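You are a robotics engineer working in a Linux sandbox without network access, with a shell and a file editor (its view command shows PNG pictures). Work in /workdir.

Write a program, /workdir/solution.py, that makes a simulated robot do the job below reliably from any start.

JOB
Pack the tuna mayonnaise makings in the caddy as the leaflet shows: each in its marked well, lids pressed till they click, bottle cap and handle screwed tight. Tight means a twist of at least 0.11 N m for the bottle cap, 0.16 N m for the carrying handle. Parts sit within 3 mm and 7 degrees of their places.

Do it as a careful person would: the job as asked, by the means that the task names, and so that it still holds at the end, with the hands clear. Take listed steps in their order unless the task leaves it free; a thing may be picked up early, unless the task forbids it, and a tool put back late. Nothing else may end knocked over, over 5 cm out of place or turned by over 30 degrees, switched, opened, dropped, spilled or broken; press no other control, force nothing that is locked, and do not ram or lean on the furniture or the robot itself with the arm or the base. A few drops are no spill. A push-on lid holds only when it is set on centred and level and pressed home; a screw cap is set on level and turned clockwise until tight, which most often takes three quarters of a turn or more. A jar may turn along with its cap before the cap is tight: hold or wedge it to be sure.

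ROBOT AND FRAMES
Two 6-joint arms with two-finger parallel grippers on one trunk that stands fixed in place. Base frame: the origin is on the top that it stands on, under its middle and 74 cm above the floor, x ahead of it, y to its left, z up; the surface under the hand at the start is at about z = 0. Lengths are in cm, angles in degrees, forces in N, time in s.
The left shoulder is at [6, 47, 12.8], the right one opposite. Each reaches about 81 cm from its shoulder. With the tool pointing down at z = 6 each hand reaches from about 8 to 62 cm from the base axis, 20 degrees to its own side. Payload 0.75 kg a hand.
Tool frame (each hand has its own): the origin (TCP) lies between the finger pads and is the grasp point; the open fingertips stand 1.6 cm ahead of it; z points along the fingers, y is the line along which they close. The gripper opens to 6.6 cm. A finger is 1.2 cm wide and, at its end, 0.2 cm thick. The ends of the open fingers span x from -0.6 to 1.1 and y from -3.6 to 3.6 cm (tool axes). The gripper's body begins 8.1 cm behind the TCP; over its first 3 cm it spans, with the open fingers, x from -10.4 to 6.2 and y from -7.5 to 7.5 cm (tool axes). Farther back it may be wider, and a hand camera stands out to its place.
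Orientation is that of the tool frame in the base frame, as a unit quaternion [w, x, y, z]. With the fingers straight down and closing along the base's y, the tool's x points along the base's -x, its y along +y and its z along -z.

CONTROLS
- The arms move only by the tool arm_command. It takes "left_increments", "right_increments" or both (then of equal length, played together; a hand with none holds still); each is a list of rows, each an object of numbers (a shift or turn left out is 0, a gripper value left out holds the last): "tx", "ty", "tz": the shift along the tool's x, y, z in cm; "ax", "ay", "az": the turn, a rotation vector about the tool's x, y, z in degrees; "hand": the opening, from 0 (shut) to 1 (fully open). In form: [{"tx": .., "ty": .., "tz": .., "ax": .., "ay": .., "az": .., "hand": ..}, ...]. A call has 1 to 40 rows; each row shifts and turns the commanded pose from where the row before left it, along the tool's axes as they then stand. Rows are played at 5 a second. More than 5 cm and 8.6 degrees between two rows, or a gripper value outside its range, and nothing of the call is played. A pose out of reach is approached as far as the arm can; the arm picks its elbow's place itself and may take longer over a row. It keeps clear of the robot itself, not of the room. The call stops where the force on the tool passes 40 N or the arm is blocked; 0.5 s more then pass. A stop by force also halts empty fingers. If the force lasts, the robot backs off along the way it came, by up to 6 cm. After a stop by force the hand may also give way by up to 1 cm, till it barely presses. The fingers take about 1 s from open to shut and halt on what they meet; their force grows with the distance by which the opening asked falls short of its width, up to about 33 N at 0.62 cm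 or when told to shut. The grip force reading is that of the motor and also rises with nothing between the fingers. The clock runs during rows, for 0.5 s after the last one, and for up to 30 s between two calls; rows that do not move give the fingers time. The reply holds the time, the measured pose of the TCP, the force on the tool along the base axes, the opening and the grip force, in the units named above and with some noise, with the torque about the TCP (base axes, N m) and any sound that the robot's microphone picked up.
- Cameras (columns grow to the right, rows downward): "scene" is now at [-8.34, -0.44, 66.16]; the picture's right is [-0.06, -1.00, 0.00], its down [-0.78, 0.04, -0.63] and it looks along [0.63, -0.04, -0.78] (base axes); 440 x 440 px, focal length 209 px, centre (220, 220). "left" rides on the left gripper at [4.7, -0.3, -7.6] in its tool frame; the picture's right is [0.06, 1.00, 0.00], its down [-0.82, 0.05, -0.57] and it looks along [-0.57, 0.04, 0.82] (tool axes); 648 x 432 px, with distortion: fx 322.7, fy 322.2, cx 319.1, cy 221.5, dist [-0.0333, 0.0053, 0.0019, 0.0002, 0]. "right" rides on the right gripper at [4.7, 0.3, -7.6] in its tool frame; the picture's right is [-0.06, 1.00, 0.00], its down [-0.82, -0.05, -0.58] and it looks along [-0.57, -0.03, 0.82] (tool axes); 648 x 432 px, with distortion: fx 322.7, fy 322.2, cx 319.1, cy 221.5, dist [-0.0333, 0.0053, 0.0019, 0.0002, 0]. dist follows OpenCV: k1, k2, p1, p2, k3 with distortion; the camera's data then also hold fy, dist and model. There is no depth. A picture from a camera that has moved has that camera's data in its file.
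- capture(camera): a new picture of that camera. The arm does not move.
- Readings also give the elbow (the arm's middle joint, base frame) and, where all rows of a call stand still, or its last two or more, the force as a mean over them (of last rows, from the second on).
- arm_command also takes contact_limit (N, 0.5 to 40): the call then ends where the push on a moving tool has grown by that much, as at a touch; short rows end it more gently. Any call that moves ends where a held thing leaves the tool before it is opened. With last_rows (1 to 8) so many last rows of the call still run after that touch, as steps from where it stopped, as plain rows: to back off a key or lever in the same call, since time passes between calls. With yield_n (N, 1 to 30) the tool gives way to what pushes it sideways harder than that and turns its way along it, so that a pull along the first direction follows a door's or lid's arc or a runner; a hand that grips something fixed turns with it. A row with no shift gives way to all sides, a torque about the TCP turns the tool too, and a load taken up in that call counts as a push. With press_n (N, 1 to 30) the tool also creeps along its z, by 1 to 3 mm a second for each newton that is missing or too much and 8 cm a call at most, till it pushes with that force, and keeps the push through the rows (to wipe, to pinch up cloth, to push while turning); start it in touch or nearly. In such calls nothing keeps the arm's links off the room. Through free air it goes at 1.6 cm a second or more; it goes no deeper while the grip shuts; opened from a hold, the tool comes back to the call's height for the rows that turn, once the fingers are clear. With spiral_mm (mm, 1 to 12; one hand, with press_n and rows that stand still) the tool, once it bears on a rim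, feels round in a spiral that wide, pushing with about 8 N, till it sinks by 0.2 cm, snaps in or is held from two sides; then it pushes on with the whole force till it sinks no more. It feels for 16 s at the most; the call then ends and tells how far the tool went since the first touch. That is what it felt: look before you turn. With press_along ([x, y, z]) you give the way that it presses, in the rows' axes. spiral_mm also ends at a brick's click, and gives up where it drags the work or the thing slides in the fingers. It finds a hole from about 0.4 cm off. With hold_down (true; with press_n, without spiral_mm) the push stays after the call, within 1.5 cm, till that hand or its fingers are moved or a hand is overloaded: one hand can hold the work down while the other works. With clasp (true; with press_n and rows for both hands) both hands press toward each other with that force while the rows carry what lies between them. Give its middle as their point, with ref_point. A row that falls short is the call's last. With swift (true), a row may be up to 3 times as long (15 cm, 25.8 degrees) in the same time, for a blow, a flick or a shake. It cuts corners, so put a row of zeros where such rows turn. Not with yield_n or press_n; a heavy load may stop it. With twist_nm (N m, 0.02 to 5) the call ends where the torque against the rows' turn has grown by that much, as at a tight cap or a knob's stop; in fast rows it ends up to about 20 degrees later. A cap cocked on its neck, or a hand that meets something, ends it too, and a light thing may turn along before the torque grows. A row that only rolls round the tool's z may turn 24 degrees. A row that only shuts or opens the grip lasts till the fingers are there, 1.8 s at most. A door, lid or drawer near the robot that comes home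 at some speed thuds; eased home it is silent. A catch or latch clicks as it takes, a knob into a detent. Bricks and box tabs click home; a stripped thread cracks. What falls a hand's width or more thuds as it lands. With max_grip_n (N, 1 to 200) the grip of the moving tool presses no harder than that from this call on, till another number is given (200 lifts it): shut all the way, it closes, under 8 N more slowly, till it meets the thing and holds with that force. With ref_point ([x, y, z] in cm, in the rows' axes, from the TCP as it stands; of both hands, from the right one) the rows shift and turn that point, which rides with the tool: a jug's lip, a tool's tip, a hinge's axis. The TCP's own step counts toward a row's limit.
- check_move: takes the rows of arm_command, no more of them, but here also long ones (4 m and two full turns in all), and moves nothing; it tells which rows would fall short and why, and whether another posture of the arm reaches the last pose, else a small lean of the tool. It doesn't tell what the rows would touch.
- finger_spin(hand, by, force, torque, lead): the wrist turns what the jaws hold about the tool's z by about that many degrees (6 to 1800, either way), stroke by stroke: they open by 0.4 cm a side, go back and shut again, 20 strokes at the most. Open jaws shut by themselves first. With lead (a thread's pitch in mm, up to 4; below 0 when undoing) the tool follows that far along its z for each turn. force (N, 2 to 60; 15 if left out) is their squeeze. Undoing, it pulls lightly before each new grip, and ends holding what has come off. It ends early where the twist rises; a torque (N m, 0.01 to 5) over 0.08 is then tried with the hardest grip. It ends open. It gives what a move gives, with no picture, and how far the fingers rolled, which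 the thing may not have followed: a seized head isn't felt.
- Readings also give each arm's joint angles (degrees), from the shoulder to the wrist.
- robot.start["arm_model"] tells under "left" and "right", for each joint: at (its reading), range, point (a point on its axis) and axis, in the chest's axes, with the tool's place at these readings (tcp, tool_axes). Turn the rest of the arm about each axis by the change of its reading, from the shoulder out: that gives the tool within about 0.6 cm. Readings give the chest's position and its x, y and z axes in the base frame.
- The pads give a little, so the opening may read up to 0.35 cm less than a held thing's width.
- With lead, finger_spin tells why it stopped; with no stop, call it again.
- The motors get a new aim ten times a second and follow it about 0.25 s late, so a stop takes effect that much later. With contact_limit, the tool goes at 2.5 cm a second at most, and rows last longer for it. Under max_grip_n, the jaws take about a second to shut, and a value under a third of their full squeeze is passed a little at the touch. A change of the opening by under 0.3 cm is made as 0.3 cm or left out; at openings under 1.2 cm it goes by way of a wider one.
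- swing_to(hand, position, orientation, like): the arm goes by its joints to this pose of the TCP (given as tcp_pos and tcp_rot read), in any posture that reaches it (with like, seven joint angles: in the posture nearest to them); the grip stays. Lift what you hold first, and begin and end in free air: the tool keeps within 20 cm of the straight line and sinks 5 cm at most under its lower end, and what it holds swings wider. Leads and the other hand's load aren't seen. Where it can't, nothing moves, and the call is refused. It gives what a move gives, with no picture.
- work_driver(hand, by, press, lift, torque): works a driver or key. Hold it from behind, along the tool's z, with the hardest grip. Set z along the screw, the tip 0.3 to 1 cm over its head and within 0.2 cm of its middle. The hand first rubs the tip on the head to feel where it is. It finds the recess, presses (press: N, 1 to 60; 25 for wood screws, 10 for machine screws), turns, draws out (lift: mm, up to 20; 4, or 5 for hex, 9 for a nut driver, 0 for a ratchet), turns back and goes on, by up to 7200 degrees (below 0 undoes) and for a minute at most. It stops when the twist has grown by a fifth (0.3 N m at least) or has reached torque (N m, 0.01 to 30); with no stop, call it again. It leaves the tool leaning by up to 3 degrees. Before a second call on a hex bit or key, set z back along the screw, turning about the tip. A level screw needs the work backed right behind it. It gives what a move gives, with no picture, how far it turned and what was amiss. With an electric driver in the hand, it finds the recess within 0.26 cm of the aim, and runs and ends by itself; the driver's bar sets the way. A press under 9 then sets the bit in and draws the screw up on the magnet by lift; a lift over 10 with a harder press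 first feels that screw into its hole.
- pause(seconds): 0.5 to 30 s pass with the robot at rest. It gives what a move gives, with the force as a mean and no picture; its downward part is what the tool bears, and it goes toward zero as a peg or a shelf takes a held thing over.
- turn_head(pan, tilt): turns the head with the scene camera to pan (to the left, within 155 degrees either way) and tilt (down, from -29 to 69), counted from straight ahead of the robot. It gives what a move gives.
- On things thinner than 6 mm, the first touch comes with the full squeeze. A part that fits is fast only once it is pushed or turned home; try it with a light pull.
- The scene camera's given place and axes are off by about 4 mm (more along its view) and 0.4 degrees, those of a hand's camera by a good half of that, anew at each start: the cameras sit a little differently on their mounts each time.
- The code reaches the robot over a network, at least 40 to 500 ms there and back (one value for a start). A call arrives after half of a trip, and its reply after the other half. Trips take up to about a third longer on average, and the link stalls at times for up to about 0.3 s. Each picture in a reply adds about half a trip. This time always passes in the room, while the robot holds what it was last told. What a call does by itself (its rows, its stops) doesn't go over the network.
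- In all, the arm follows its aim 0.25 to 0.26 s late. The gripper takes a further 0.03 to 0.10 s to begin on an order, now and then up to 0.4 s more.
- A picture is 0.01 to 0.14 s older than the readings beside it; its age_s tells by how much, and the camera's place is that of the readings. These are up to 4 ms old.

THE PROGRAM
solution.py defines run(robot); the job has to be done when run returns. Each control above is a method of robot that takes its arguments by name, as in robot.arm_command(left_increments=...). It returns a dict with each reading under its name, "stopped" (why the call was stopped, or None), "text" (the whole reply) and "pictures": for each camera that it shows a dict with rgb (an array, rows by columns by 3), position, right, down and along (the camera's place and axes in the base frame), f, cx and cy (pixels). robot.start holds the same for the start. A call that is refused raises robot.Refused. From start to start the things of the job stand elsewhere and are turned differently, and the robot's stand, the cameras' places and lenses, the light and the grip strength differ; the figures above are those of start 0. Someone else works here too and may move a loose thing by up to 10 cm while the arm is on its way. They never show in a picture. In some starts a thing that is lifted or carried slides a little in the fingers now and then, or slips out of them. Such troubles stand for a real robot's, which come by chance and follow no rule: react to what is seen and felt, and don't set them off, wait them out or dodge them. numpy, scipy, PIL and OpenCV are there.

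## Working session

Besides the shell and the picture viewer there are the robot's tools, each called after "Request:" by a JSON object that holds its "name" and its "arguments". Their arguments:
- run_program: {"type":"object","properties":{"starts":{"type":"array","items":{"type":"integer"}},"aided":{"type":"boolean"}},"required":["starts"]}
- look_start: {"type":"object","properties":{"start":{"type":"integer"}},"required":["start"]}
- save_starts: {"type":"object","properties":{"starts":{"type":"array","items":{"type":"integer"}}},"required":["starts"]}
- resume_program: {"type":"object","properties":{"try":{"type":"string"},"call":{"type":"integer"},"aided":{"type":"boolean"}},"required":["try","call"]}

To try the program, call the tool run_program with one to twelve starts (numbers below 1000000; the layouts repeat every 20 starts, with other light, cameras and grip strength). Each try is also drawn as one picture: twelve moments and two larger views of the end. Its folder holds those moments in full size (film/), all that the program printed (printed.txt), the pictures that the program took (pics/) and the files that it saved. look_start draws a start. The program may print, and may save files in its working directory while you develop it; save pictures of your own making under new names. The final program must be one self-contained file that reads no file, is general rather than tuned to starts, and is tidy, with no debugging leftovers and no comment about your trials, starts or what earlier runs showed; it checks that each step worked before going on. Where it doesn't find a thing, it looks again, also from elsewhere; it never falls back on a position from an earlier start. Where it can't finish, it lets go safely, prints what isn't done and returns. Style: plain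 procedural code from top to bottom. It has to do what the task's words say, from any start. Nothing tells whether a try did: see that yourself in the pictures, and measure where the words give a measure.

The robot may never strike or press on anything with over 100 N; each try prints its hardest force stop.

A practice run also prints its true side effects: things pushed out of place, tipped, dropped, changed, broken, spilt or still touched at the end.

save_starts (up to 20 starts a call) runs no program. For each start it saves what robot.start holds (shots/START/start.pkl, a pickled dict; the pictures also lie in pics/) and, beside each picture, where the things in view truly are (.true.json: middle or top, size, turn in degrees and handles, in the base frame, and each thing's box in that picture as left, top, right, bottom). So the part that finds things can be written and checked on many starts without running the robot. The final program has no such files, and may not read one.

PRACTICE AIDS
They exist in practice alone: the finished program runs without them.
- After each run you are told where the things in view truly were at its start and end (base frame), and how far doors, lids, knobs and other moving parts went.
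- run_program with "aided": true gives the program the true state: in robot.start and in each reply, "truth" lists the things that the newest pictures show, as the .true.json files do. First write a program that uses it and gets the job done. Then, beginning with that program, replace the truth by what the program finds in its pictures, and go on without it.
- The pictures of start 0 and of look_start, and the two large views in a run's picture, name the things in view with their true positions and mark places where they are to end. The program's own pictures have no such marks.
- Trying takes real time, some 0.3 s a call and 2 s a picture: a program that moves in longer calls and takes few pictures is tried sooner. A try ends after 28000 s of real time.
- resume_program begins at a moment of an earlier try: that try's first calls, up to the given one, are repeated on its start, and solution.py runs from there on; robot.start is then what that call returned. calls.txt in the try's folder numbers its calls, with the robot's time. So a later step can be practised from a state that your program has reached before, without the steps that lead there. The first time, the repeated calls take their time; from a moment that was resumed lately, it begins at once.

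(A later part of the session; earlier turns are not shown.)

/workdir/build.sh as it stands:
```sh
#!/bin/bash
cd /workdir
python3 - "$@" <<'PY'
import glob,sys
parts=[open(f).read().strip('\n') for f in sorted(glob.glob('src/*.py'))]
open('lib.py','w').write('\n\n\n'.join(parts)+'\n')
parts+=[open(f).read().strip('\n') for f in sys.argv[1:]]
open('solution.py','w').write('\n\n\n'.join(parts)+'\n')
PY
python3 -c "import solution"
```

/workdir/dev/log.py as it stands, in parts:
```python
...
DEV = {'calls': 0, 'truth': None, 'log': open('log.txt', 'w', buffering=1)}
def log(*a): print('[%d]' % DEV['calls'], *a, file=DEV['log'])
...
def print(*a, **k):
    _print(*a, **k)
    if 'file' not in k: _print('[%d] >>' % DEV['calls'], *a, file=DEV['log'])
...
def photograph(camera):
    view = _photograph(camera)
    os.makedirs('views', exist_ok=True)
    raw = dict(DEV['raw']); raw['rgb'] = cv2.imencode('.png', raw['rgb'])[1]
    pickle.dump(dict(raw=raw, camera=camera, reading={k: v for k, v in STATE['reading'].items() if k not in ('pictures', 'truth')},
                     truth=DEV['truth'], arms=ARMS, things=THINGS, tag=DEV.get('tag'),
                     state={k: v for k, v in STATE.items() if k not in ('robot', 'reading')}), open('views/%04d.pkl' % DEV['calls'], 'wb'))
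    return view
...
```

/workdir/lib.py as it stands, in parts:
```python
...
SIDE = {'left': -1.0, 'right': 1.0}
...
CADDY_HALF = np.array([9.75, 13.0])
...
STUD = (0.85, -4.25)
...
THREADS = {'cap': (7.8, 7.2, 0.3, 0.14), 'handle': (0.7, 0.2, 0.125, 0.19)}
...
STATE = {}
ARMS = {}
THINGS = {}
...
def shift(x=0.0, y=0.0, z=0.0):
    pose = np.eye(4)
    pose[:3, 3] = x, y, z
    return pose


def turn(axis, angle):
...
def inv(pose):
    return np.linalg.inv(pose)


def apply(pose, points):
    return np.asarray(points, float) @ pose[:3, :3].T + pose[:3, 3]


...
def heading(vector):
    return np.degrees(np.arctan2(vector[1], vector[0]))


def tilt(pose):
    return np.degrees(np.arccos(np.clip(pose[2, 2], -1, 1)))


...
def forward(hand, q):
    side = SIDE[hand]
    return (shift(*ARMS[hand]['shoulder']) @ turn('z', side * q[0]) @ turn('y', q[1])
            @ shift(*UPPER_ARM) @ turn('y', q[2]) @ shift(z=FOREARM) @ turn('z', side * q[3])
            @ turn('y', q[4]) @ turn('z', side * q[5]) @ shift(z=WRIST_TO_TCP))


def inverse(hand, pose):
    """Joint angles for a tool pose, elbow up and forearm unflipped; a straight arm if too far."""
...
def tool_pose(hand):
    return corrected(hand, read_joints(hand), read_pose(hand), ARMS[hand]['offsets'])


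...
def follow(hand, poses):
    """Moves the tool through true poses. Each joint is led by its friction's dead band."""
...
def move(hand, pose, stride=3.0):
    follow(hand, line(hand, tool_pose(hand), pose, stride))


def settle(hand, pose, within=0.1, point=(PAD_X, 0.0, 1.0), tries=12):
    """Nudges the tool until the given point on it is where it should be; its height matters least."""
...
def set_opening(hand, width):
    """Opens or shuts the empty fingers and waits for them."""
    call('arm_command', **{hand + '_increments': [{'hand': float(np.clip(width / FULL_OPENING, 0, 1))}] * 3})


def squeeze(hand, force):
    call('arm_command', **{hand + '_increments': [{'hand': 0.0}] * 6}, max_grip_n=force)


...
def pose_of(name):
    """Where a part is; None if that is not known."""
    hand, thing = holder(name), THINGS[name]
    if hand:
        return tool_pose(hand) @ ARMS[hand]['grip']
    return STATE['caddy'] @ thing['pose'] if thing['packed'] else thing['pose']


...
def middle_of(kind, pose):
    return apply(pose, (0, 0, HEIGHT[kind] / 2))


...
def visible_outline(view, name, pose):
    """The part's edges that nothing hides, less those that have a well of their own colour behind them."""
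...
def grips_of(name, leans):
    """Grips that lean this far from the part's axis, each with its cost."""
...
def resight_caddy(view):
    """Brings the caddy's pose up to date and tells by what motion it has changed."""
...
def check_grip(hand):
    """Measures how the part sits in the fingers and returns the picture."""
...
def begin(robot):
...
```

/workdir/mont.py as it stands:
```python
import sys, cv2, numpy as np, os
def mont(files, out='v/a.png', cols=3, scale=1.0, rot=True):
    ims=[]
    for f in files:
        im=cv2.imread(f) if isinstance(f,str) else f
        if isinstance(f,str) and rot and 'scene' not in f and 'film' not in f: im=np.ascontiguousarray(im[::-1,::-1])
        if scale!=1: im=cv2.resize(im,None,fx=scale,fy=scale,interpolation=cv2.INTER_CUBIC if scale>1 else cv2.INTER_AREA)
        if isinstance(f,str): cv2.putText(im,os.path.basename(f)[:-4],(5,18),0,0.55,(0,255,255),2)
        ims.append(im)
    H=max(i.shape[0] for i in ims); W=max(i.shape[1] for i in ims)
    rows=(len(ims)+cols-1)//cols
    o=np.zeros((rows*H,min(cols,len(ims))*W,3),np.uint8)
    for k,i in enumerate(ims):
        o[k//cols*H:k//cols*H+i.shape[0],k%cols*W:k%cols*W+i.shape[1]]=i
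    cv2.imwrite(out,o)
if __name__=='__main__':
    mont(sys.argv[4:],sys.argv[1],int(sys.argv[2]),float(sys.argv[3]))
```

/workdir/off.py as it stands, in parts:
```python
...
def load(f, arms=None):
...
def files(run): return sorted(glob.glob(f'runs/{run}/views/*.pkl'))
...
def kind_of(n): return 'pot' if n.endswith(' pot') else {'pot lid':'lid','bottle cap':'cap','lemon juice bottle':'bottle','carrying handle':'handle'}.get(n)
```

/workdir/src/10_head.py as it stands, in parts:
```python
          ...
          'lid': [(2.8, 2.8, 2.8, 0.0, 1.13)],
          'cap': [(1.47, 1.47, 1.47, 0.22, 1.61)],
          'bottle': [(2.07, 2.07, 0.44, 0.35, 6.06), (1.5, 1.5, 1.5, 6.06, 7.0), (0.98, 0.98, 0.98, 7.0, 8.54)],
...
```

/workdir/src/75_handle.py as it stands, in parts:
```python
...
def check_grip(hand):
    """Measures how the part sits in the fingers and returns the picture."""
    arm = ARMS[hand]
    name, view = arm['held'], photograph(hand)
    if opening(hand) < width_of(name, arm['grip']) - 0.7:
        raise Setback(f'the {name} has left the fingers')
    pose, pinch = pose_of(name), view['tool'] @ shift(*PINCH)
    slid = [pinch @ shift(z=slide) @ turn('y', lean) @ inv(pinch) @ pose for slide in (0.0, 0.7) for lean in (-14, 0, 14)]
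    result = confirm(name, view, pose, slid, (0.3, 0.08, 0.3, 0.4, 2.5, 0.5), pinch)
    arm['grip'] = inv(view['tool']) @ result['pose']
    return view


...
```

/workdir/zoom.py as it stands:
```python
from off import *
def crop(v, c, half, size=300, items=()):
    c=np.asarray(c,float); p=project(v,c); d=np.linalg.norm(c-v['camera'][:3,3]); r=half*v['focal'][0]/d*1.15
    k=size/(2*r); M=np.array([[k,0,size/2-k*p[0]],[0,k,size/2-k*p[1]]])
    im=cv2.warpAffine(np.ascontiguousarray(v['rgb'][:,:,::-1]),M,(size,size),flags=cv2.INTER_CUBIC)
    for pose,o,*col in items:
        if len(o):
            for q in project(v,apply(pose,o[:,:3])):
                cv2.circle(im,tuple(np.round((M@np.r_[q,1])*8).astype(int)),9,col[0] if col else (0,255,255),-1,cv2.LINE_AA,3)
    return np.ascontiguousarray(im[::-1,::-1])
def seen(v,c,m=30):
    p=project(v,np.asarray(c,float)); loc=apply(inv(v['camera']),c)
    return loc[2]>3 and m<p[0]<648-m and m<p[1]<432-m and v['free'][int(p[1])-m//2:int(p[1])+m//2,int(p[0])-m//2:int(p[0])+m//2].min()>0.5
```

```bash
cd /workdir && cat dev/servo3.py | head -30; grep -h "lower" runs/025_*/log.txt | awk '{print $3, $5}' | sort | awk '{a[$1]=a[$1]" "$2} END{for(k in a) print k":"a[k]}'; sed -n '478,482p' runs/025_start35/calls.txt | cut -c1-150; sed -n '512,516p' runs/025_start20/calls.txt | cut -c1-150
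```

```text
import pickle
np.set_printoptions(precision=2, suppress=True, linewidth=200)
REC = []
CMD = {}
_call = call
def call(control, **a):
    reply = _call(control, **a)
    hand = 'left'
    for row in a.get(hand + '_increments', ()):
        CMD[hand] = CMD[hand] @ motion([row.get(k, 0) for k in ('tx', 'ty', 'tz', 'ax', 'ay', 'az')])
    REC.append(dict(tag=STATE.get('tag'), hand=hand, cmd=inverse(hand, CMD[hand]), C=CMD[hand].copy(), q=inverse(hand, read_pose(hand)), pose=read_pose(hand), force=reply['left_force'], moment=reply['left_moment'], control=control, t=reply['time_s'], joints=read_joints(hand), shoulder=ARMS[hand]['shoulder']))
    return reply
def raw(d, n=1, still=0):
    v = CMD['left'][:3, :3].T @ np.array(d, float) / n
    call('arm_command', left_increments=[dict(tx=v[0], ty=v[1], tz=v[2])] * n + [dict(az=a) for a in (3, -6, 6, -3)])
def run(robot):
    begin(robot)
    hand = 'left'
    CMD[hand] = read_pose(hand)
    move('right', parking_pose('right'))
    for (x, y, lean) in ((27.5, 0, 0), (37.7, -6, 20)):
        yaw = heading(np.array([x, y, 0]) - ARMS[hand]['shoulder'])
        base = shift(x, y, 20) @ pointing_down(yaw, lean)
        STATE['tag'] = 'go'
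        move(hand, base)
        STATE['tag'] = 'pause'
        for k in range(3): call('pause', seconds=1.0)
        STATE['tag'] = 'z'
        for s in (-1, 1):
            for k in range(14): raw((0, 0, s * 0.25))
1.0: -0.03 -0.11 -0.18 -0.20 -0.23 -0.27 -0.32 -0.33 0.04 0.05 0.06 0.13 0.15 0.28 0.30 0.34 0.35 0.36 0.50 0.55 0.57 0.62 0.63 0.63 0.66 0.73 0.73 0.79 0.85 0.86 0.88
0.1: -0.01 -0.01 -0.02 -0.02 -0.03 -0.05 -0.06 -0.07 -0.09 -0.10 0.02 0.07 0.09 0.23 0.27 0.39 0.39 0.40 0.43 0.48 0.49 0.49 0.50 0.55 0.66
0.2: -0.03 -0.14 -0.16 -0.17 -0.19 -0.22 0.03 0.03 0.05 0.32 0.34 0.51 0.73 1.06
0.3: -0.26 0.24 0.27 0.40 0.42 0.43 0.49 0.52
478 985.1 s arm_command
479 985.3 s capture
480 986.5 s arm_command
481 987.4 s arm_command
482 988.3 s arm_command
512 1022.8 s arm_command
513 1023.1 s capture
514 1024.3 s arm_command
515 1025.4 s arm_command
516 1026.3 s arm_command
```

```bash
cd /workdir && cp runs/025_start35/views/0479.pkl /workdir/res.pkl && cat > dev/peck.py <<'E'
def restore(robot, f):
    begin(robot); d = pickle.load(open(f, 'rb'))
    STATE.update(d['state']); ARMS.update(d['arms']); THINGS.update(d['things']); STATE['reading'] = robot.start
def run(robot):
    restore(robot, '/workdir/res.pkl')
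    hand = 'right'; name = ARMS[hand]['held']; arm = ARMS[hand]
    base = pose_of('bottle') if name == 'cap' else STATE['caddy'] @ shift(*STUD)
    seat = base @ shift(z=THREADS[name][0]); seat = shift(*seat[:3, 3]) @ turn('z', heading(pose_of(name)[:3, 0]))
    check_grip(hand)
    rng = np.random.default_rng(0)
    for k in range(45):
        aim = shift(*rng.uniform(-0.1, 0.1, 2)) @ seat
        c0 = DEV['calls']
        move(hand, shift(z=1.15) @ aim @ inv(arm['grip']), 0.5)
        settle(hand, shift(z=1.15) @ aim @ inv(arm['grip']), 0.08, arm['grip'][:3, 3])
        a = pose_of(name)[:3, 3] - seat[:3, 3]
        move(hand, shift(z=0.0) @ aim @ inv(arm['grip']), 0.3)
        b = pose_of(name)[:3, 3] - seat[:3, 3]
        f = STATE['reading'][hand + '_force']
        photograph(hand)
        t = {t['name']: t for t in DEV['truth']}
        me = t['bottle cap' if name == 'cap' else 'carrying handle']; bo = t.get('lemon juice bottle', me)
        log('peck', DEV['calls'] - c0, 'aim', aim[:2, 3] - seat[:2, 3], 'from', a, 'to', b, f, me['centre'], me['tilt'], bo['centre'], bo['tilt'])
E
./build.sh dev/log.py dev/peck.py
```

```text
(no output)
```

Request:
{"name": "resume_program", "arguments": {"try": "025_start35", "call": 479, "aided": true}}

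```text
start 35: the program ran to its end; ended at 1267 s after 284 calls; force stops 0; side effects: caddy cap is still touched; picture: runs/026_start35/film.png
truly, at the start (base frame, cm): red tomato pot middle [37.0, 34.9, 3.6], turned 6.0 degrees; yellow tuna pot middle [24.0, -30.4, 3.6], turned -172.0 degrees; green cucumber pot middle [31.8, 18.4, 3.6], turned -73.0 degrees; purple olive pot middle [26.7, -21.4, 3.6], turned -132.0 degrees; blue mayonnaise pot middle [47.3, 2.2, 3.6], turned 74.0 degrees; lemon juice bottle middle [50.1, 31.8, 5.5], turned -139.0 degrees; pot lid middle [35.5, -21.2, 1.8], turned 124.0 degrees; pot lid middle [30.0, -40.7, 1.8], turned -63.0 degrees; pot lid middle [40.0, 25.0, 1.8], turned -90.0 degrees; pot lid middle [43.8, 15.1, 1.8], turned 159.0 degrees; pot lid middle [48.1, -24.6, 1.8], turned 56.0 degrees; bottle cap middle [31.9, -31.8, 2.1], turned 95.0 degrees; carrying handle middle [47.2, -10.0, 7.7], turned -90.0 degrees; wooden caddy middle [31.8, -3.0, 3.4], turned -90.0 degrees; makings board middle [36.0, -3.0, 1.4], turned -90.0 degrees; caddy leaflet middle [63.0, -3.0, 13.3], turned -90.0 degrees
truly, at the end (base frame, cm): red tomato pot middle [27.5, 5.4, 4.8], turned -33.0 degrees; yellow tuna pot middle [27.6, -3.1, 4.8], turned -150.0 degrees; green cucumber pot middle [27.6, -11.5, 4.8], turned -93.0 degrees; purple olive pot middle [37.8, 5.4, 4.8], turned -122.0 degrees; blue mayonnaise pot middle [37.8, -3.0, 4.8], turned 65.0 degrees; lemon juice bottle middle [37.7, -11.6, 6.7], turned -90.0 degrees; pot lid middle [27.5, 5.4, 7.0], turned 125.0 degrees; pot lid middle [37.8, -3.0, 7.0], turned 16.0 degrees; pot lid middle [37.8, 5.4, 7.0], turned -109.0 degrees; pot lid middle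 [27.6, -3.1, 7.0], turned 120.0 degrees; pot lid middle [27.6, -11.5, 7.0], turned 56.0 degrees; bottle cap middle [37.9, -11.3, 11.4], turned 121.0 degrees; carrying handle middle [47.2, -10.0, 7.7], turned -90.0 degrees; wooden caddy middle [31.8, -3.0, 3.4], turned -90.0 degrees; makings board middle [36.0, -3.0, 1.4], turned -90.0 degrees; caddy leaflet middle [63.0, -3.0, 13.3], turned -90.0 degrees
```

```bash
cd /workdir && grep peck runs/026_start35/log.txt | cut -d' ' -f3- | sed 's/  */ /g' | cut -c1-170
```

```text
7 aim [ 0.03 -0.05] from [ 0.07 -0.09 1.04] to [0.26 0.01 0.75] [-0.1, -0.9, 7.2] [38.1, -11.4, 11.8] 1 [37.8, -11.6, 6.7] 0
7 aim [-0.09 -0.1 ] from [-0.19 -0.1 1.19] to [-0.13 -0.04 0.53] [0.6, 0.6, 3.4] [37.7, -11.5, 11.6] 0 [37.8, -11.6, 6.7] 0
7 aim [0.06 0.08] from [0.04 0.07 1.05] to [0.06 0.07 0.62] [1.2, 0.9, 6.0] [37.9, -11.4, 11.6] 0 [37.9, -11.6, 6.7] 0
4 aim [0.02 0.05] from [0.02 0. 1.14] to [0.16 0.13 0.62] [0.0, -0.3, 6.9] [38.0, -11.3, 11.6] 3 [37.9, -11.5, 6.7] 0
5 aim [0.01 0.09] from [0.06 0.03 1.05] to [0.14 0.19 0.56] [3.3, 3.1, 4.5] [38.0, -11.3, 11.6] 4 [37.8, -11.6, 6.7] 0
11 aim [ 0.06 -0.1 ] from [ 0.03 -0.22 1.41] to [0.21 0.14 0.55] [1.1, 0.5, 6.5] [38.1, -11.3, 11.6] 5 [37.8, -11.6, 6.7] 0
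7 aim [ 0.07 -0.09] from [ 0.12 -0.14 1.09] to [ 0.18 -0.12 0.49] [0.1, 2.0, 2.8] [38.0, -11.6, 11.5] 5 [37.9, -11.6, 6.7] 0
8 aim [ 0.05 -0.06] from [ 0.02 -0.12 1.28] to [ 0.12 -0.12 0.18] [1.5, 1.7, 1.6] [38.0, -11.6, 11.2] 5 [37.9, -11.6, 6.7] 1
8 aim [0.07 0.01] from [ 0.01 -0.02 1.08] to [0.08 0.02 0.41] [0.1, 0.0, 1.6] [37.9, -11.5, 11.5] 5 [37.8, -11.6, 6.7] 0
4 aim [-0.04 -0.02] from [-0.03 -0.08 1.06] to [0.1 0.11 0.51] [2.2, 2.3, 7.9] [38.0, -11.4, 11.6] 5 [37.8, -11.6, 6.7] 0
4 aim [-0.09 -0.08] from [-0.17 -0.12 1.08] to [0.12 0.03 0.47] [1.9, 1.2, 1.4] [38.0, -11.4, 11.5] 5 [37.8, -11.6, 6.7] 0
4 aim [0.03 0.03] from [0.09 0.03 1.3 ] to [0.2 0.25 0.55] [1.4, 0.3, 6.6] [38.1, -11.3, 11.6] 6 [37.8, -11.6, 6.7] 0
6 aim [ 0.02 -0.02] from [0.08 0.06 1.22] to [0.18 0.19 0.5 ] [3.1, 2.5, 5.7] [38.1, -11.3, 11.6] 8 [37.7, -11.6, 6.7] 0
4 aim [0.1 0.1] from [0.05 0.05 1.25] to [0.19 0.28 0.51] [0.7, 1.2, 3.8] [38.0, -11.2, 11.6] 9 [37.7, -11.6, 6.7] 0
5 aim [0.04 0.03] from [0.03 0.11 1.27] to [0.29 0.2 0.57] [1.6, 2.3, 1.4] [38.1, -11.3, 11.6] 8 [37.7, -11.6, 6.7] 0
4 aim [ 0.04 -0.02] from [ 0.02 -0.03 1.23] to [0.05 0.2 0.43] [0.6, 0.0, 5.9] [37.9, -11.3, 11.5] 9 [37.7, -11.6, 6.7] 0
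10 aim [-0.07 0.04] from [-0.18 0.03 1.47] to [-0.02 0.13 0.49] [0.6, 0.3, 2.6] [37.8, -11.4, 11.5] 9 [37.7, -11.6, 6.7] 0
5 aim [ 0.01 -0.04] from [0.07 0.02 1.07] to [0.13 0.11 0.43] [0.8, 1.3, 6.8] [38.0, -11.4, 11.5] 10 [37.7, -11.6, 6.7] 0
6 aim [-0. 0.08] from [0.06 0.13 1. ] to [-0. 0.04 0.22] [3.0, 3.0, 5.2] [37.9, -11.5, 11.3] 11 [37.7, -11.6, 6.7] 0
10 aim [ 0.09 -0.03] from [ 0.15 -0.07 1.34] to [0.25 0.18 0.48] [1.1, -0.3, 6.8] [38.1, -11.3, 11.6] 11 [37.7, -11.6, 6.7] 0
6 aim [ 0.01 -0.04] from [-0.06 -0.08 1.31] to [0.2 0.01 0.63] [0.6, 0.5, 1.3] [38.0, -11.5, 11.7] 11 [37.7, -11.6, 6.7] 0
7 aim [ 0.02 -0.03] from [-0.01 -0.05 1.02] to [-0.01 -0.1 0.2 ] [1.5, 2.4, 1.7] [37.8, -11.6, 11.3] 12 [37.7, -11.6, 6.7] 0
9 aim [-0.02 0.08] from [-0.07 0.18 1.25] to [0.05 0.2 0.36] [1.8, 2.9, 6.9] [37.9, -11.3, 11.4] 12 [37.7, -11.6, 6.7] 0
4 aim [-0.05 0.02] from [-0.09 -0.04 1.03] to [0.18 0.13 0.64] [-1.0, 0.8, 1.4] [38.0, -11.4, 11.7] 12 [37.7, -11.6, 6.7] 0
7 aim [-0.08 0.07] from [-0.15 0.01 1.02] to [-0.09 0.12 0.49] [-0.1, 0.9, 1.4] [37.8, -11.4, 11.6] 12 [37.7, -11.6, 6.7] 0
8 aim [ 0.06 -0.05] from [ 0.02 -0.06 1.21] to [ 0.01 -0. 0.31] [2.3, 1.7, 3.2] [37.9, -11.5, 11.4] 12 [37.7, -11.6, 6.7] 0
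4 aim [ 0.08 -0.09] from [-0.01 -0.06 0.94] to [0.06 0.04 0.3 ] [2.2, 2.1, 2.9] [37.9, -11.4, 11.4] 12 [37.7, -11.6, 6.7] 0
4 aim [-0.03 -0.07] from [-0.04 -0.07 1.13] to [0.25 0.18 0.61] [2.0, 2.8, 1.3] [38.1, -11.3, 11.7] 11 [37.7, -11.6, 6.7] 0
7 aim [-0.01 0.06] from [-0.01 0.09 1.44] to [0.09 0.22 0.39] [0.7, 0.5, 4.3] [37.9, -11.3, 11.5] 12 [37.7, -11.6, 6.7] 0
7 aim [-0.05 -0.09] from [-0.09 -0.19 1.14] to [-0.03 -0.05 0.43] [1.3, 1.7, 1.6] [37.8, -11.6, 11.5] 12 [37.7, -11.6, 6.7] 0
4 aim [-0.02 -0.06] from [ 0.02 -0.12 1.27] to [0.16 0.07 0.42] [0.1, 0.6, 6.4] [38.0, -11.4, 11.5] 12 [37.7, -11.6, 6.7] 0
5 aim [-0.08 0.02] from [-0.04 -0.05 1.01] to [0.18 0.19 0.51] [2.0, 2.1, 1.1] [38.0, -11.3, 11.6] 12 [37.7, -11.6, 6.7] 0
6 aim [-0.04 0.03] from [-0. 0.05 1.04] to [0.07 0.15 0.34] [1.7, 3.1, 2.7] [37.9, -11.4, 11.4] 12 [37.7, -11.6, 6.7] 0
7 aim [-0.06 0.09] from [-0.01 0.05 1.29] to [-0.13 -0.05 0.33] [1.7, 1.5, 1.2] [37.7, -11.5, 11.4] 12 [37.7, -11.6, 6.7] 0
4 aim [-0.03 -0.08] from [-0.09 -0.06 1.03] to [0.09 0.14 0.35] [-0.3, 0.7, 3.1] [37.9, -11.3, 11.4] 12 [37.7, -11.6, 6.7] 0
4 aim [0.03 0.09] from [0.02 0.02 1.02] to [0.15 0.17 0.24] [1.5, 3.3, 7.0] [38.0, -11.3, 11.4] 16 [37.7, -11.6, 6.7] 0
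7 aim [-0.01 0.09] from [-0.02 0.05 1.13] to [-0.12 0.06 0.37] [1.3, 0.2, 1.9] [37.7, -11.4, 11.5] 16 [37.7, -11.6, 6.7] 0
5 aim [-0. -0.01] from [ 0.03 -0.01 1.08] to [0.21 0.11 0.34] [0.0, 1.5, 2.2] [38.0, -11.4, 11.4] 16 [37.7, -11.6, 6.7] 0
7 aim [0.02 0.1 ] from [0.07 0.18 1.02] to [0. 0.19 0.23] [3.3, 3.1, 4.8] [37.8, -11.3, 11.3] 16 [37.7, -11.6, 6.7] 0
10 aim [ 0.09 -0.01] from [0. 0.04 1.32] to [0.03 0.09 0.43] [0.6, 0.9, 0.6] [37.9, -11.4, 11.6] 16 [37.7, -11.6, 6.7] 0
4 aim [ 0.05 -0. ] from [ 0.07 -0.08 1.26] to [0.22 0.34 0.48] [0.5, 1.0, 2.4] [38.1, -11.2, 11.5] 16 [37.7, -11.6, 6.7] 0
9 aim [0.01 0.06] from [-0.03 0.12 1.4 ] to [0.04 0.02 0.24] [0.7, 0.6, 4.2] [37.9, -11.5, 11.4] 17 [37.7, -11.6, 6.7] 0
9 aim [-0.02 0.05] from [0.05 0.02 1.36] to [0.11 0.1 0.26] [0.7, 0.4, 6.2] [38.0, -11.4, 11.4] 16 [37.7, -11.6, 6.7] 0
8 aim [0.04 0.09] from [0.11 0.09 1.26] to [0.05 0.07 0.41] [2.3, 0.6, 2.4] [37.8, -11.5, 11.4] 16 [37.7, -11.6, 6.7] 0
5 aim [-0.08 0.05] from [-0.13 0.12 1.04] to [0.05 0.22 0.3 ] [3.1, 1.9, 0.6] [37.9, -11.3, 11.4] 16 [37.7, -11.6, 6.7] 0
```

```bash
cd /workdir && cat > dev/restore.py <<'E'
def restore(robot, f):
    begin(robot); d = pickle.load(open(f, 'rb'))
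    STATE.update(d['state']); ARMS.update(d['arms']); THINGS.update(d['things']); STATE['reading'] = robot.start
E
cat > dev/peck.py <<'E'
def run(robot):
    restore(robot, '/workdir/res.pkl')
    hand = 'right'; name = ARMS[hand]['held']; arm = ARMS[hand]
    base = pose_of('bottle')
    seat = base @ shift(z=THREADS[name][0]); seat = shift(*seat[:3, 3]) @ turn('z', heading(pose_of(name)[:3, 0]))
    check_grip(hand)
    rng = np.random.default_rng(0)
    def state():
        photograph(hand)
        t = {t['name']: t for t in DEV['truth']}
        me = t.get('bottle cap'); bo = t.get('lemon juice bottle', me)
        return me['centre'], me['tilt'], bo['centre'], bo['tilt']
    g0 = grips_of(name, (0,))[0][0]
    axis = shift(*seat[:3, 3]) @ turn('z', heading(tool_pose(hand)[:3, 0]) - heading(inv(g0)[:3, 0])) @ inv(g0)
    for k in range(16):
        aim = shift(*(turn('z', 137.0 * k)[:2, 0] * 0.02 * k)) @ seat
        move(hand, shift(z=1.15) @ aim @ inv(arm['grip']), 0.5)
        settle(hand, shift(z=1.15) @ aim @ inv(arm['grip']), 0.08, arm['grip'][:3, 3])
        move(hand, shift(z=0.45) @ aim @ inv(arm['grip']), 0.3)
        b = pose_of(name)[:3, 3] - seat[:3, 3]
        s0 = state()
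        set_opening(hand, 3.6)
        s = state()
        log('peck', 'aim', aim[:2, 3] - seat[:2, 3], 'to', b, s0, '->', s)
        for cycle in range(1, 6):
            if s[0][2] < 11.25 and s[1] < 5: break
            if s[0][2] < 10: return
            set_opening(hand, 4.6)
            move(hand, axis @ turn('z', 90 * (cycle % 2)))
            settle(hand, axis @ turn('z', 90 * (cycle % 2)), 0.1, (0, 0, 1))
            squeeze(hand, 10); s1 = state(); set_opening(hand, 3.6); s = state()
            log('peck   cycle', cycle, apply(tool_pose(hand), (0, 0, 1))[:2] - seat[:2, 3], s1, '->', s)
        set_opening(hand, 4.6)
        move(hand, axis); settle(hand, axis, 0.1, (0, 0, 1)); squeeze(hand, 30)
        g = inv(tool_pose(hand)) @ seat; arm['grip'] = shift(y=-apply(g, (0, 0, 0.9))[1]) @ g
        move(hand, shift(z=1.5) @ tool_pose(hand), 0.4); check_grip(hand)
E
./build.sh dev/log.py dev/restore.py dev/peck.py
```

```text
(no output)
```

Request:
{"name": "resume_program", "arguments": {"try": "025_start35", "call": 479, "aided": true}}

```text
start 35: the program crashed; ended at 1038 s after 39 calls; force stops 0; side effects: caddy bottle is still touched; picture: runs/027_start35/film.png
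truly, at the start (base frame, cm): red tomato pot middle [37.0, 34.9, 3.6], turned 6.0 degrees; yellow tuna pot middle [24.0, -30.4, 3.6], turned -172.0 degrees; green cucumber pot middle [31.8, 18.4, 3.6], turned -73.0 degrees; purple olive pot middle [26.7, -21.4, 3.6], turned -132.0 degrees; blue mayonnaise pot middle [47.3, 2.2, 3.6], turned 74.0 degrees; lemon juice bottle middle [50.1, 31.8, 5.5], turned -139.0 degrees; pot lid middle [35.5, -21.2, 1.8], turned 124.0 degrees; pot lid middle [30.0, -40.7, 1.8], turned -63.0 degrees; pot lid middle [40.0, 25.0, 1.8], turned -90.0 degrees; pot lid middle [43.8, 15.1, 1.8], turned 159.0 degrees; pot lid middle [48.1, -24.6, 1.8], turned 56.0 degrees; bottle cap middle [31.9, -31.8, 2.1], turned 95.0 degrees; carrying handle middle [47.2, -10.0, 7.7], turned -90.0 degrees; wooden caddy middle [31.8, -3.0, 3.4], turned -90.0 degrees; makings board middle [36.0, -3.0, 1.4], turned -90.0 degrees; caddy leaflet middle [63.0, -3.0, 13.3], turned -90.0 degrees
truly, at the end (base frame, cm): red tomato pot middle [27.5, 5.4, 4.8], turned -33.0 degrees; yellow tuna pot middle [27.6, -3.1, 4.8], turned -150.0 degrees; green cucumber pot middle [27.6, -11.5, 4.8], turned -93.0 degrees; purple olive pot middle [37.8, 5.4, 4.8], turned -122.0 degrees; blue mayonnaise pot middle [37.8, -3.0, 4.8], turned 65.0 degrees; lemon juice bottle middle [37.8, -11.6, 6.7], turned -90.0 degrees; pot lid middle [27.5, 5.4, 7.0], turned 125.0 degrees; pot lid middle [37.8, -3.0, 7.0], turned 16.0 degrees; pot lid middle [37.8, 5.4, 7.0], turned -109.0 degrees; pot lid middle [27.6, -3.1, 7.0], turned 120.0 degrees; pot lid middle [27.6, -11.5, 7.0], turned 56.0 degrees; bottle cap middle [34.4, -21.8, 2.1], turned -108.0 degrees; carrying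 handle middle [47.2, -10.0, 7.7], turned -90.0 degrees; wooden caddy middle [31.8, -3.0, 3.4], turned -90.0 degrees; makings board middle [36.0, -3.0, 1.4], turned -90.0 degrees; caddy leaflet middle [63.0, -3.0, 13.3], turned -90.0 degrees
Traceback (most recent call last):
  File "solution.py", line 1763, in run
    squeeze(hand, 10); s1 = state(); set_opening(hand, 3.6); s = state()
                            ~~~~~^^
  File "solution.py", line 1744, in state
    return me['centre'], me['tilt'], bo['centre'], bo['tilt']
           ~~^^^^^^^^^^
TypeError: 'NoneType' object is not subscriptable
```

```bash
cd /workdir && grep "peck" runs/027_start35/log.txt | cut -d' ' -f3- | sed 's/  */ /g' | cut -c1-190
```

```text
aim [0. 0.] to [0.2 0.21 0.75] ([38.1, -11.3, 11.8], 1, [37.8, -11.6, 6.7], 0) -> ([37.9, -11.2, 11.1], 31, [37.8, -11.6, 6.7], 0)
 cycle 1 [0.06 0.02] ([37.7, -11.3, 11.1], 26, [37.7, -11.6, 6.7], 0) -> ([37.6, -11.3, 11.1], 25, [37.7, -11.6, 6.7], 0)
 cycle 2 [-0.09 0.23] ([37.7, -11.3, 11.1], 24, [37.7, -11.6, 6.7], 0) -> ([37.7, -11.3, 11.1], 24, [37.7, -11.6, 6.7], 0)
 cycle 3 [-0.03 -0.18] ([37.6, -11.4, 11.1], 23, [37.7, -11.6, 6.7], 0) -> ([37.6, -11.4, 11.1], 23, [37.7, -11.6, 6.7], 0)
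```

```bash
cd /workdir && cat > dev/peck.py <<'E'
def nudge(hand, point, change, joints, axes, rows=1):
    q = inverse(hand, tool_pose(hand))
    slopes = np.array([apply(forward(hand, q + 0.01 * np.eye(6)[j]), point) - apply(forward(hand, q), point) for j in joints]).T / 0.01
    step = np.zeros(6); step[list(joints)] = np.linalg.solve(slopes[list(axes)], np.asarray(change)[list(axes)])
    follow(hand, [forward(hand, q + step * (k + 1) / rows) for k in range(rows)])
    return step, inverse(hand, tool_pose(hand)) - q
def run(robot):
    restore(robot, '/workdir/res.pkl')
    hand = 'right'; name = ARMS[hand]['held']; arm = ARMS[hand]
    base = pose_of('bottle')
    seat = base @ shift(z=THREADS[name][0] + 2.0); seat = shift(*seat[:3, 3]) @ turn('z', heading(pose_of(name)[:3, 0]))
    rng = np.random.default_rng(0); point = arm['grip'][:3, 3]
    for k in range(14):
        aim = shift(*rng.uniform(-0.3, 0.3, 2)) @ seat
        move(hand, shift(z=3.15) @ aim @ inv(arm['grip']), 1.0)
        move(hand, shift(z=1.3) @ aim @ inv(arm['grip']), 0.5)
        e = lambda: pose_of(name)[:3, 3] - aim[:3, 3]
        log('peck start', e())
        for j in range(4):
            if np.hypot(*e()[:2]) < 0.03: break
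            a, b = nudge(hand, point, -e(), (3, 4), (0, 1))
            log('peck    nudge', e(), a[3:5], b)
        before = e()
        a, b = nudge(hand, point, -e(), (1,), (2,), 4)
        log('peck  DOWN', e() - before * (1, 1, 0), a[1], b)
E
./build.sh dev/log.py dev/restore.py dev/peck.py
```

```text
(no output)
```

Request:
{"name": "resume_program", "arguments": {"try": "025_start35", "call": 479, "aided": true}}

```text
start 35: the program ran to its end; ended at 1086 s after 85 calls; force stops 0; side effects: caddy cap is still touched; picture: runs/028_start35/film.png
truly, at the start (base frame, cm): red tomato pot middle [37.0, 34.9, 3.6], turned 6.0 degrees; yellow tuna pot middle [24.0, -30.4, 3.6], turned -172.0 degrees; green cucumber pot middle [31.8, 18.4, 3.6], turned -73.0 degrees; purple olive pot middle [26.7, -21.4, 3.6], turned -132.0 degrees; blue mayonnaise pot middle [47.3, 2.2, 3.6], turned 74.0 degrees; lemon juice bottle middle [50.1, 31.8, 5.5], turned -139.0 degrees; pot lid middle [35.5, -21.2, 1.8], turned 124.0 degrees; pot lid middle [30.0, -40.7, 1.8], turned -63.0 degrees; pot lid middle [40.0, 25.0, 1.8], turned -90.0 degrees; pot lid middle [43.8, 15.1, 1.8], turned 159.0 degrees; pot lid middle [48.1, -24.6, 1.8], turned 56.0 degrees; bottle cap middle [31.9, -31.8, 2.1], turned 95.0 degrees; carrying handle middle [47.2, -10.0, 7.7], turned -90.0 degrees; wooden caddy middle [31.8, -3.0, 3.4], turned -90.0 degrees; makings board middle [36.0, -3.0, 1.4], turned -90.0 degrees; caddy leaflet middle [63.0, -3.0, 13.3], turned -90.0 degrees
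truly, at the end (base frame, cm): red tomato pot middle [27.5, 5.4, 4.8], turned -33.0 degrees; yellow tuna pot middle [27.6, -3.1, 4.8], turned -150.0 degrees; green cucumber pot middle [27.6, -11.5, 4.8], turned -93.0 degrees; purple olive pot middle [37.8, 5.4, 4.8], turned -122.0 degrees; blue mayonnaise pot middle [37.8, -3.0, 4.8], turned 65.0 degrees; lemon juice bottle middle [37.8, -11.6, 6.7], turned -90.0 degrees; pot lid middle [27.5, 5.4, 7.0], turned 125.0 degrees; pot lid middle [37.8, -3.0, 7.0], turned 16.0 degrees; pot lid middle [37.8, 5.4, 7.0], turned -109.0 degrees; pot lid middle [27.6, -3.1, 7.0], turned 120.0 degrees; pot lid middle [27.6, -11.5, 7.0], turned 56.0 degrees; bottle cap middle [38.2, -11.0, 13.3], turned 116.0 degrees; carrying handle middle [47.2, -10.0, 7.7], turned -90.0 degrees; wooden caddy middle [31.8, -3.0, 3.4], turned -90.0 degrees; makings board middle [36.0, -3.0, 1.4], turned -90.0 degrees; caddy leaflet middle [63.0, -3.0, 13.3], turned -90.0 degrees
```

```bash
cd /workdir && grep "peck" runs/028_start35/log.txt | cut -d' ' -f3- | sed 's/  */ /g' | cut -c1-120
```

```text
start [0.08 0.16 1.35]
 nudge [-0.05 -0.06 1.36] [-0.13 0.44] [-0.01 -0.29 0.44 -0.13 0.15 0. ]
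 nudge [ 0.01 -0.01 1.37] [ 0.02 -0.2 ] [ 0.05 -0.09 0.12 -0.13 -0.35 0.06]
 DOWN [-0.01 0.02 0.71] 1.6549983981590657 [-0.01 0.83 -0.06 0.09 0.06 0.08]
start [0.22 0.13 1.54]
 nudge [-0.08 -0.02 1.4 ] [0.21 0.62] [-0.07 -0.18 0.55 0.48 0.17 -0.11]
 nudge [-0.12 -0.06 1.39] [-0.12 -0.17] [ 0.03 -0.01 0.03 -0.06 0.13 0.04]
 nudge [-0.03 0.04 1.39] [-0.12 -0.33] [ 0.01 -0.01 0.02 -0.03 -0.37 0.01]
 nudge [ 0.03 -0.03 1.37] [-0.12 0.02] [-0.06 0.02 0. -0.11 0.02 -0.05]
 DOWN [-0. -0.08 0.36] 1.6665262405839787 [ 0.05 1.09 0.24 -0.24 -0.1 0.08]
start [0.06 0.06 1.48]
 nudge [-0.02 -0.03 1.27] [0.03 0.22] [-0.01 0.07 0.28 0.03 0. -0.01]
 nudge [-0.04 -0.06 1.14] [ 0.03 -0.09] [ 0.03 0.07 0.13 -0.06 -0.05 0.03]
 nudge [ 0.05 -0.03 1.15] [ 0.03 -0.18] [-0.04 -0.13 0.19 -0.03 -0.42 -0.04]
 nudge [ 0.04 -0.01 1.15] [0.15 0.03] [ 0.02 0.02 -0.03 0. 0.01 0.02]
 DOWN [-0.12 0.03 -0.24] 1.3807117826182944 [ 0.05 1.55 0.2 0.19 -0.08 0.14]
start [0.02 0. 1.48]
 DOWN [-0.07 -0.04 0.33] 1.7807802154049395 [-0.02 1.04 0.55 0.12 -0.41 -0.18]
start [-0.03 0.04 1.63]
 nudge [-0.04 0.11 1.51] [-0.14 0.03] [ 0.06 0.12 0.04 0.01 -0.16 0.06]
 nudge [0.03 0.03 1.54] [-0.28 0.15] [-0.03 -0.18 0.23 -0.2 -0.22 0.08]
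 nudge [-0.04 -0.04 1.49] [-0. 0.11] [-0.02 -0.12 0.28 0.04 -0.06 -0.02]
 nudge [-0.04 -0.04 1.49] [-0.01 -0.14] [0. 0. 0. 0. 0. 0.]
 DOWN [0.06 0.01 0.69] 1.7931606283352384 [-0.02 0.89 0.13 -0.06 -0.25 -0.12]
start [0.04 0.16 1.45]
 nudge [ 0.07 -0.12 1.32] [-0.2 0.39] [-0.01 -0.23 0.61 -0.53 -0.17 0.03]
 nudge [ 0.02 -0.03 1.3 ] [ 0.36 -0.12] [-0.02 -0.04 0.1 0.32 -0.19 0. ]
 nudge [ 0.01 -0.03 1.3 ] [ 0.09 -0.04] [ 0.01 -0.01 0.02 0. -0.01 0.01]
 nudge [-0.03 -0.08 1.3 ] [ 0.07 -0.06] [ 0.02 0.01 -0.01 -0.06 0.15 0.03]
 DOWN [0.04 0.15 0.6 ] 1.5761111775665522 [-0.02 0.88 -0.06 0.22 -0.29 0.07]
start [ 0.08 -0.05 1.4 ]
 nudge [0.03 0.03 1.39] [0.24 0.05] [-0.03 -0.06 0.11 0.32 -0.18 -0.06]
 nudge [-0.02 -0. 1.39] [-0.01 0.11] [ 0.02 0.09 -0.14 -0.02 0.31 0.02]
 DOWN [-0.03 -0.01 0.43] 1.6801021962899445 [-0.03 1.12 0.08 0.11 -0. -0.04]
start [ 0.09 -0.09 1.51]
 nudge [ 0.05 -0. 1.5 ] [ 0.34 -0.02] [-0.03 -0.03 0.06 0.32 -0.17 -0.06]
 nudge [0.05 0.01 1.5 ] [0.09 0.08] [ 0.01 0.02 -0.03 -0. 0.01 0.01]
 nudge [0.06 0.02 1.5 ] [0.08 0.1 ] [-0. 0.03 -0.05 -0. 0.02 -0. ]
 nudge [ 0.03 -0.02 1.49] [0.08 0.14] [-0.01 -0.11 0.19 0. -0.08 -0.01]
 DOWN [-0.21 0.04 0.6 ] 1.7991695186082413 [0.03 1.01 0.11 0.41 0.2 0.2 ]
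start [0.12 0.08 1.37]
 nudge [0.06 0.03 1.27] [0.1 0.37] [ 0.12 -0.09 0.33 -0.22 -0.15 0.13]
 nudge [-0. -0.04 1.28] [0.06 0.16] [-0.01 0.1 -0.18 0.03 0.44 -0.02]
 nudge [-0.08 -0.13 1.29] [ 0.06 -0.07] [-0.04 -0.09 0.13 0.08 0.17 -0.05]
 nudge [-0.04 0.02 1.3 ] [ 0.07 -0.39] [ 0.07 -0.12 0.18 0.04 -0.56 0.02]
 DOWN [-0.16 0.01 0.32] 1.5655999427324263 [ 0.01 1.11 0.12 0.31 0.13 -0.37]
start [0.03 0.2 1.54]
 nudge [-0.09 -0.03 1.51] [-0.29 0.44] [ 0.01 -0.16 0.3 -0.19 0.3 0.02]
 nudge [-0.01 0.09 1.53] [-0.12 -0.2 ] [-0.02 -0.05 0.04 0.08 -0.4 -0.02]
 nudge [ 0. -0.05 1.52] [-0.17 0.15] [-0.02 -0.13 0.23 -0.21 -0.01 -0.11]
 nudge [ 0. -0.05 1.52] [ 0.1 -0.09] [0. 0. 0. 0. 0. 0.]
 DOWN [0.12 0.07 0.64] 1.8397251526170735 [-0.05 0.96 0.16 0.01 -0.5 -0.04]
start [-0.02 0.16 1.5 ]
 nudge [ 0.01 -0.1 1.48] [-0.31 0.29] [-0.01 -0.11 0.21 -0.49 0.22 0.03]
 nudge [-0.12 -0.07 1.49] [ 0.19 -0.17] [-0. -0.05 0.05 0.3 0.12 -0.03]
 nudge [-0.01 0.06 1.48] [-0.11 -0.35] [-0.01 -0.05 0.09 0.04 -0.56 -0.01]
 nudge [0.01 0.08 1.48] [-0.13 0.1 ] [-0. 0.06 -0.1 0. 0.03 -0. ]
 DOWN [0.09 0.04 0.59] 1.794800325166006 [-0.05 1.08 -0.01 -0.01 -0.2 -0.04]
start [0.06 0.15 1.56]
 nudge [0. 0.02 1.45] [-0.13 0.39] [-0.01 0.07 0.09 -0.08 0.24 0.15]
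 DOWN [ 0.07 -0.12 0.04] 1.7455780379806867 [-0.02 1.62 0.13 -0.29 -0.02 -0.15]
start [0.06 0.1 1.57]
 nudge [0.04 0.02 1.42] [-0.06 0.3 ] [-0.12 -0.08 0.41 0.15 -0.27 0.03]
 nudge [0.03 0. 1.45] [0.04 0.12] [ 0. -0.07 0.05 -0. 0.02 0. ]
 DOWN [-0.12 -0.16 0.33] 1.7503584072774978 [-0. 1.24 0.19 -0.03 0.31 -0.05]
start [ 0.2 -0.04 1.83]
 nudge [0.05 0.01 1.8 ] [0.47 0.27] [-0.02 0.02 0.02 0.45 0.14 -0.05]
 nudge [-0.05 -0.08 1.6 ] [0.07 0.11] [ 0.05 0.08 0.26 -0.08 0.07 0.05]
 nudge [-0.09 -0.08 1.6 ] [ 0.04 -0.24] [ 0.04 -0.06 0.09 -0. -0.03 0.14]
 nudge [0.06 0.19 1.59] [-0.03 -0.31] [-0.01 0.08 -0.1 0.21 -0.68 -0.03]
 DOWN [-0.04 -0.02 0.27] 1.8953333216253458 [ 0.02 1.4 0.28 -0.01 -0.19 0.01]
```

```bash
cd /workdir && export OMP_NUM_THREADS=1 && cat > ev7.py <<'E'
"""in-hand bias near the caddy, in tool-level axes (outward, sideways, up)"""
import sys
from off import *
import lib
kinds=sys.argv[2].split(',') if len(sys.argv)>2 else None
stats={}
for d in sorted(sum((glob.glob(f'runs/{g}') for g in sys.argv[1].split(',')),[])):
    for f in files(d[5:]):
        raw=pickle.load(open(f,'rb')); hand=raw['camera']
        if hand not in SIDE or not raw['truth'] or not raw['arms'][hand]['held']: continue
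        name=raw['arms'][hand]['held']; k=raw['things'][name]['kind']
        if kinds and k not in kinds: continue
        v=load(f); lib.photograph=lambda h: v
        loc=apply(inv(STATE['caddy']),pose_of(name)[:3,3])
        if (np.abs(loc[:2])>CADDY_HALF).any() or tilt(pose_of(name))>4: continue
        try: check_grip(hand); resight_caddy(v)
        except Setback as s: continue
        T=STATE['caddy']@inv(STATE['true_caddy'])
        c=[(np.linalg.norm(apply(T,t['centre'])-middle_of(k,pose_of(name))),apply(T,t['centre']),t) for t in raw['truth'] if kind_of(t['name'])==k]
        if not c: continue
        _,c,t=min(c,key=lambda e:e[0])
        if t['tilt']>3: continue
        e=turn('z',-heading(-v['tool'][:3,0]))[:3,:3]@(middle_of(k,pose_of(name))-c)
        stats.setdefault(k,[]).append(e)
        if kinds: print(f[5:-4],e)
for k,s in stats.items(): s=np.array(s); print(k,len(s),'mean',np.mean(s,0),'sd',np.std(s,0))
E
python3 ev7.py '021_*,025_*' ; python3 ev7.py '021_*,025_*' cap,handle; grep -h "inspect.*bottle\|inspect.*cap" -B1 runs/021_*/log.txt runs/025_*/log.txt | grep -v "^--" | cut -c1-150
```

```text
pot 79 mean [ 0.02 -0.   -0.08] sd [0.11 0.04 0.11]
lid 68 mean [-0.01  0.02  0.05] sd [0.04 0.05 0.04]
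bottle 10 mean [-0.01 -0.04 -0.11] sd [0.07 0.06 0.06]
cap 12 mean [-0.08  0.08  0.06] sd [0.03 0.06 0.05]
handle 7 mean [-0.03  0.1  -0.14] sd [0.02 0.05 0.05]
021_start7/views/0455 [-0.06  0.16  0.01]
021_start7/views/0457 [-0.1   0.21  0.15]
021_start7/views/0550 [-0.03  0.17 -0.11]
021_start7/views/0552 [-0.04  0.06 -0.23]
021_start7/views/0571 [-0.05  0.16 -0.14]
021_start7/views/0573 [-0.06  0.13 -0.18]
025_start20/views/0423 [-0.04  0.01  0.05]
025_start20/views/0425 [-0.11  0.05  0.07]
025_start20/views/0511 [ 0.    0.04 -0.12]
025_start20/views/0513 [-0.03  0.06 -0.08]
025_start23/views/0479 [-0.12  0.05  0.09]
025_start23/views/0481 [-0.08  0.01  0.11]
025_start32/views/0461 [-0.06  0.04  0.05]
025_start32/views/0463 [-0.08  0.03  0.16]
025_start32/views/0546 [ 0.01  0.04 -0.13]
025_start35/views/0477 [-0.04  0.1  -0.02]
025_start35/views/0479 [-0.09  0.12  0.02]
025_start35/views/0523 [-0.1   0.09 -0.  ]
025_start35/views/0525 [-0.14  0.08  0.04]
cap 12 mean [-0.08  0.08  0.06] sd [0.03 0.06 0.05]
handle 7 mean [-0.03  0.1  -0.14] sd [0.02 0.05 0.05]
[411] caddy 142/0.94/0.00 [-0.04 -0.05 -0.09 -0.01  0.    0.03]
[411] inspect 72/0.63/0.00 bottle true [37.7, -11.4, 6.7] t0 | err [-0.04 -0.12 -0.14] tilt 0.8 beside 0.05 above -0.01 lean 0.8
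[457] caddy 121/0.84/0.00 [-0.05 -0.04 -0.04 -0.    0.01  0.05]
[457] inspect 52/0.93/0.00 cap true [37.7, -11.5, 10.5] t0 | err [-0.   -0.06 -0.09] tilt 0.0 beside 0.07 above -0.00 lean 0.0
[467] caddy 113/0.93/0.00 [-0.14 -0.06 -0.15 -0.06 -0.01  0.15]
[467] inspect 76/0.61/0.00 bottle true [37.8, -11.5, 6.7] t0 | err [-0.15 -0.18 -0.2 ] tilt 0.2 beside 0.16 above -0.01 lean 0.1
[506] caddy 126/0.86/0.00 [-0.06 -0.02 -0.02 -0.01  0.   -0.02]
[506] inspect 49/0.88/0.00 cap true [37.8, -11.5, 10.5] t0 | err [-0.09 -0.04 -0.05] tilt 0.1 beside 0.12 above 0.01 lean 0.1
[448] caddy 65/0.90/0.00 [ 0.13 -0.02 -0.01  0.    0.   -0.15]
[448] inspect 90/0.73/0.00 bottle true [37.8, -11.6, 6.7] t0 | err [ 0.08  0.1  -0.07] tilt 0.2 beside 0.09 above -0.01 lean 0.2
[494] caddy 133/0.84/0.00 [ 0.07  0.03  0.05 -0.02 -0.   -0.05]
[494] inspect 51/0.91/0.00 cap true [37.7, -11.5, 10.5] t0 | err [0.08 0.04 0.  ] tilt 0.0 beside 0.06 above 0.00 lean 0.0
[463] caddy 61/0.85/0.00 [ 0.12 -0.04 -0.04  0.01 -0.   -0.15]
[463] inspect 97/0.78/0.00 bottle true [37.8, -11.6, 6.7] t0 | err [ 0.04  0.08 -0.09] tilt 0.3 beside 0.05 above -0.01 lean 0.3
```

```bash
cd /workdir && export OMP_NUM_THREADS=1 && sed -i 's/(0.3, 0.08, 0.3, 0.4, 2.5, 0.5), pinch/(0.3, 0.3, 0.3, 0.4, 2.5, 0.5), pinch/' src/75_handle.py && ./build.sh dev/log.py && python3 ev7.py '021_*,025_*' cap,handle | tail -21 && cp src/10_head.py /tmp/head.bak && for s in "1.47, 1.47, 1.47, 0.1, 1.61" "1.47, 1.47, 1.47, 0.15, 1.68" "1.5, 1.5, 1.5, 0.22, 1.61" "1.5, 1.5, 1.5, 0.1, 1.55"; do sed "s/'cap': \[(1.47, 1.47, 1.47, 0.22, 1.61)\]/'cap': [($s)]/" /tmp/head.bak > src/10_head.py; ./build.sh dev/log.py; echo $s; python3 ev7.py '021_*,025_*' cap | tail -1; done; cp /tmp/head.bak src/10_head.py; ./build.sh dev/log.py
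```

```text
021_start7/views/0455 [-0.07  0.19  0.04]
021_start7/views/0457 [-0.09  0.19  0.12]
021_start7/views/0550 [-0.03  0.18 -0.11]
021_start7/views/0552 [-0.03  0.06 -0.23]
021_start7/views/0571 [-0.07  0.16 -0.11]
021_start7/views/0573 [-0.05  0.12 -0.2 ]
025_start20/views/0423 [-0.04  0.02  0.05]
025_start20/views/0425 [-0.11  0.04  0.05]
025_start20/views/0511 [-0.    0.05 -0.12]
025_start20/views/0513 [-0.03  0.07 -0.08]
025_start23/views/0479 [-0.12  0.05  0.09]
025_start23/views/0481 [-0.08  0.01  0.11]
025_start32/views/0461 [-0.06  0.04  0.05]
025_start32/views/0463 [-0.08  0.03  0.16]
025_start32/views/0546 [-0.02  0.06 -0.11]
025_start35/views/0477 [-0.04  0.1  -0.01]
025_start35/views/0479 [-0.08  0.14  0.02]
025_start35/views/0523 [-0.09  0.07 -0.01]
025_start35/views/0525 [-0.14  0.09  0.05]
cap 12 mean [-0.08  0.08  0.06] sd [0.03 0.06 0.05]
handle 7 mean [-0.03  0.1  -0.14] sd [0.02 0.05 0.05]
1.47, 1.47, 1.47, 0.1, 1.61
cap 12 mean [-0.05  0.08  0.03] sd [0.03 0.06 0.04]
1.47, 1.47, 1.47, 0.15, 1.68
cap 12 mean [-0.04  0.08 -0.05] sd [0.05 0.06 0.06]
1.5, 1.5, 1.5, 0.22, 1.61
cap 12 mean [-0.04  0.08 -0.02] sd [0.03 0.07 0.06]
1.5, 1.5, 1.5, 0.1, 1.55
cap 12 mean [-0.02  0.08  0.01] sd [0.06 0.06 0.07]
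```

```bash
cd /workdir && export OMP_NUM_THREADS=1 && python3 - <<'E'
from zoom import *
ims=[]
for r,n in (('025_start35',463),('025_start20',411),('025_start32',448),('025_start35',477),('025_start20',423),('025_start23',479)):
    v=load(f'runs/{r}/views/{n:04d}.pkl'); P=pose_of('bottle')
    im=crop(v,apply(P,(0,0,6.5)),3.4,420,[(P,visible_outline(v,'bottle',P),(0,0,255))]); ims.append(im)
mont(ims,cols=3)
E
```

```text
(no output)
```

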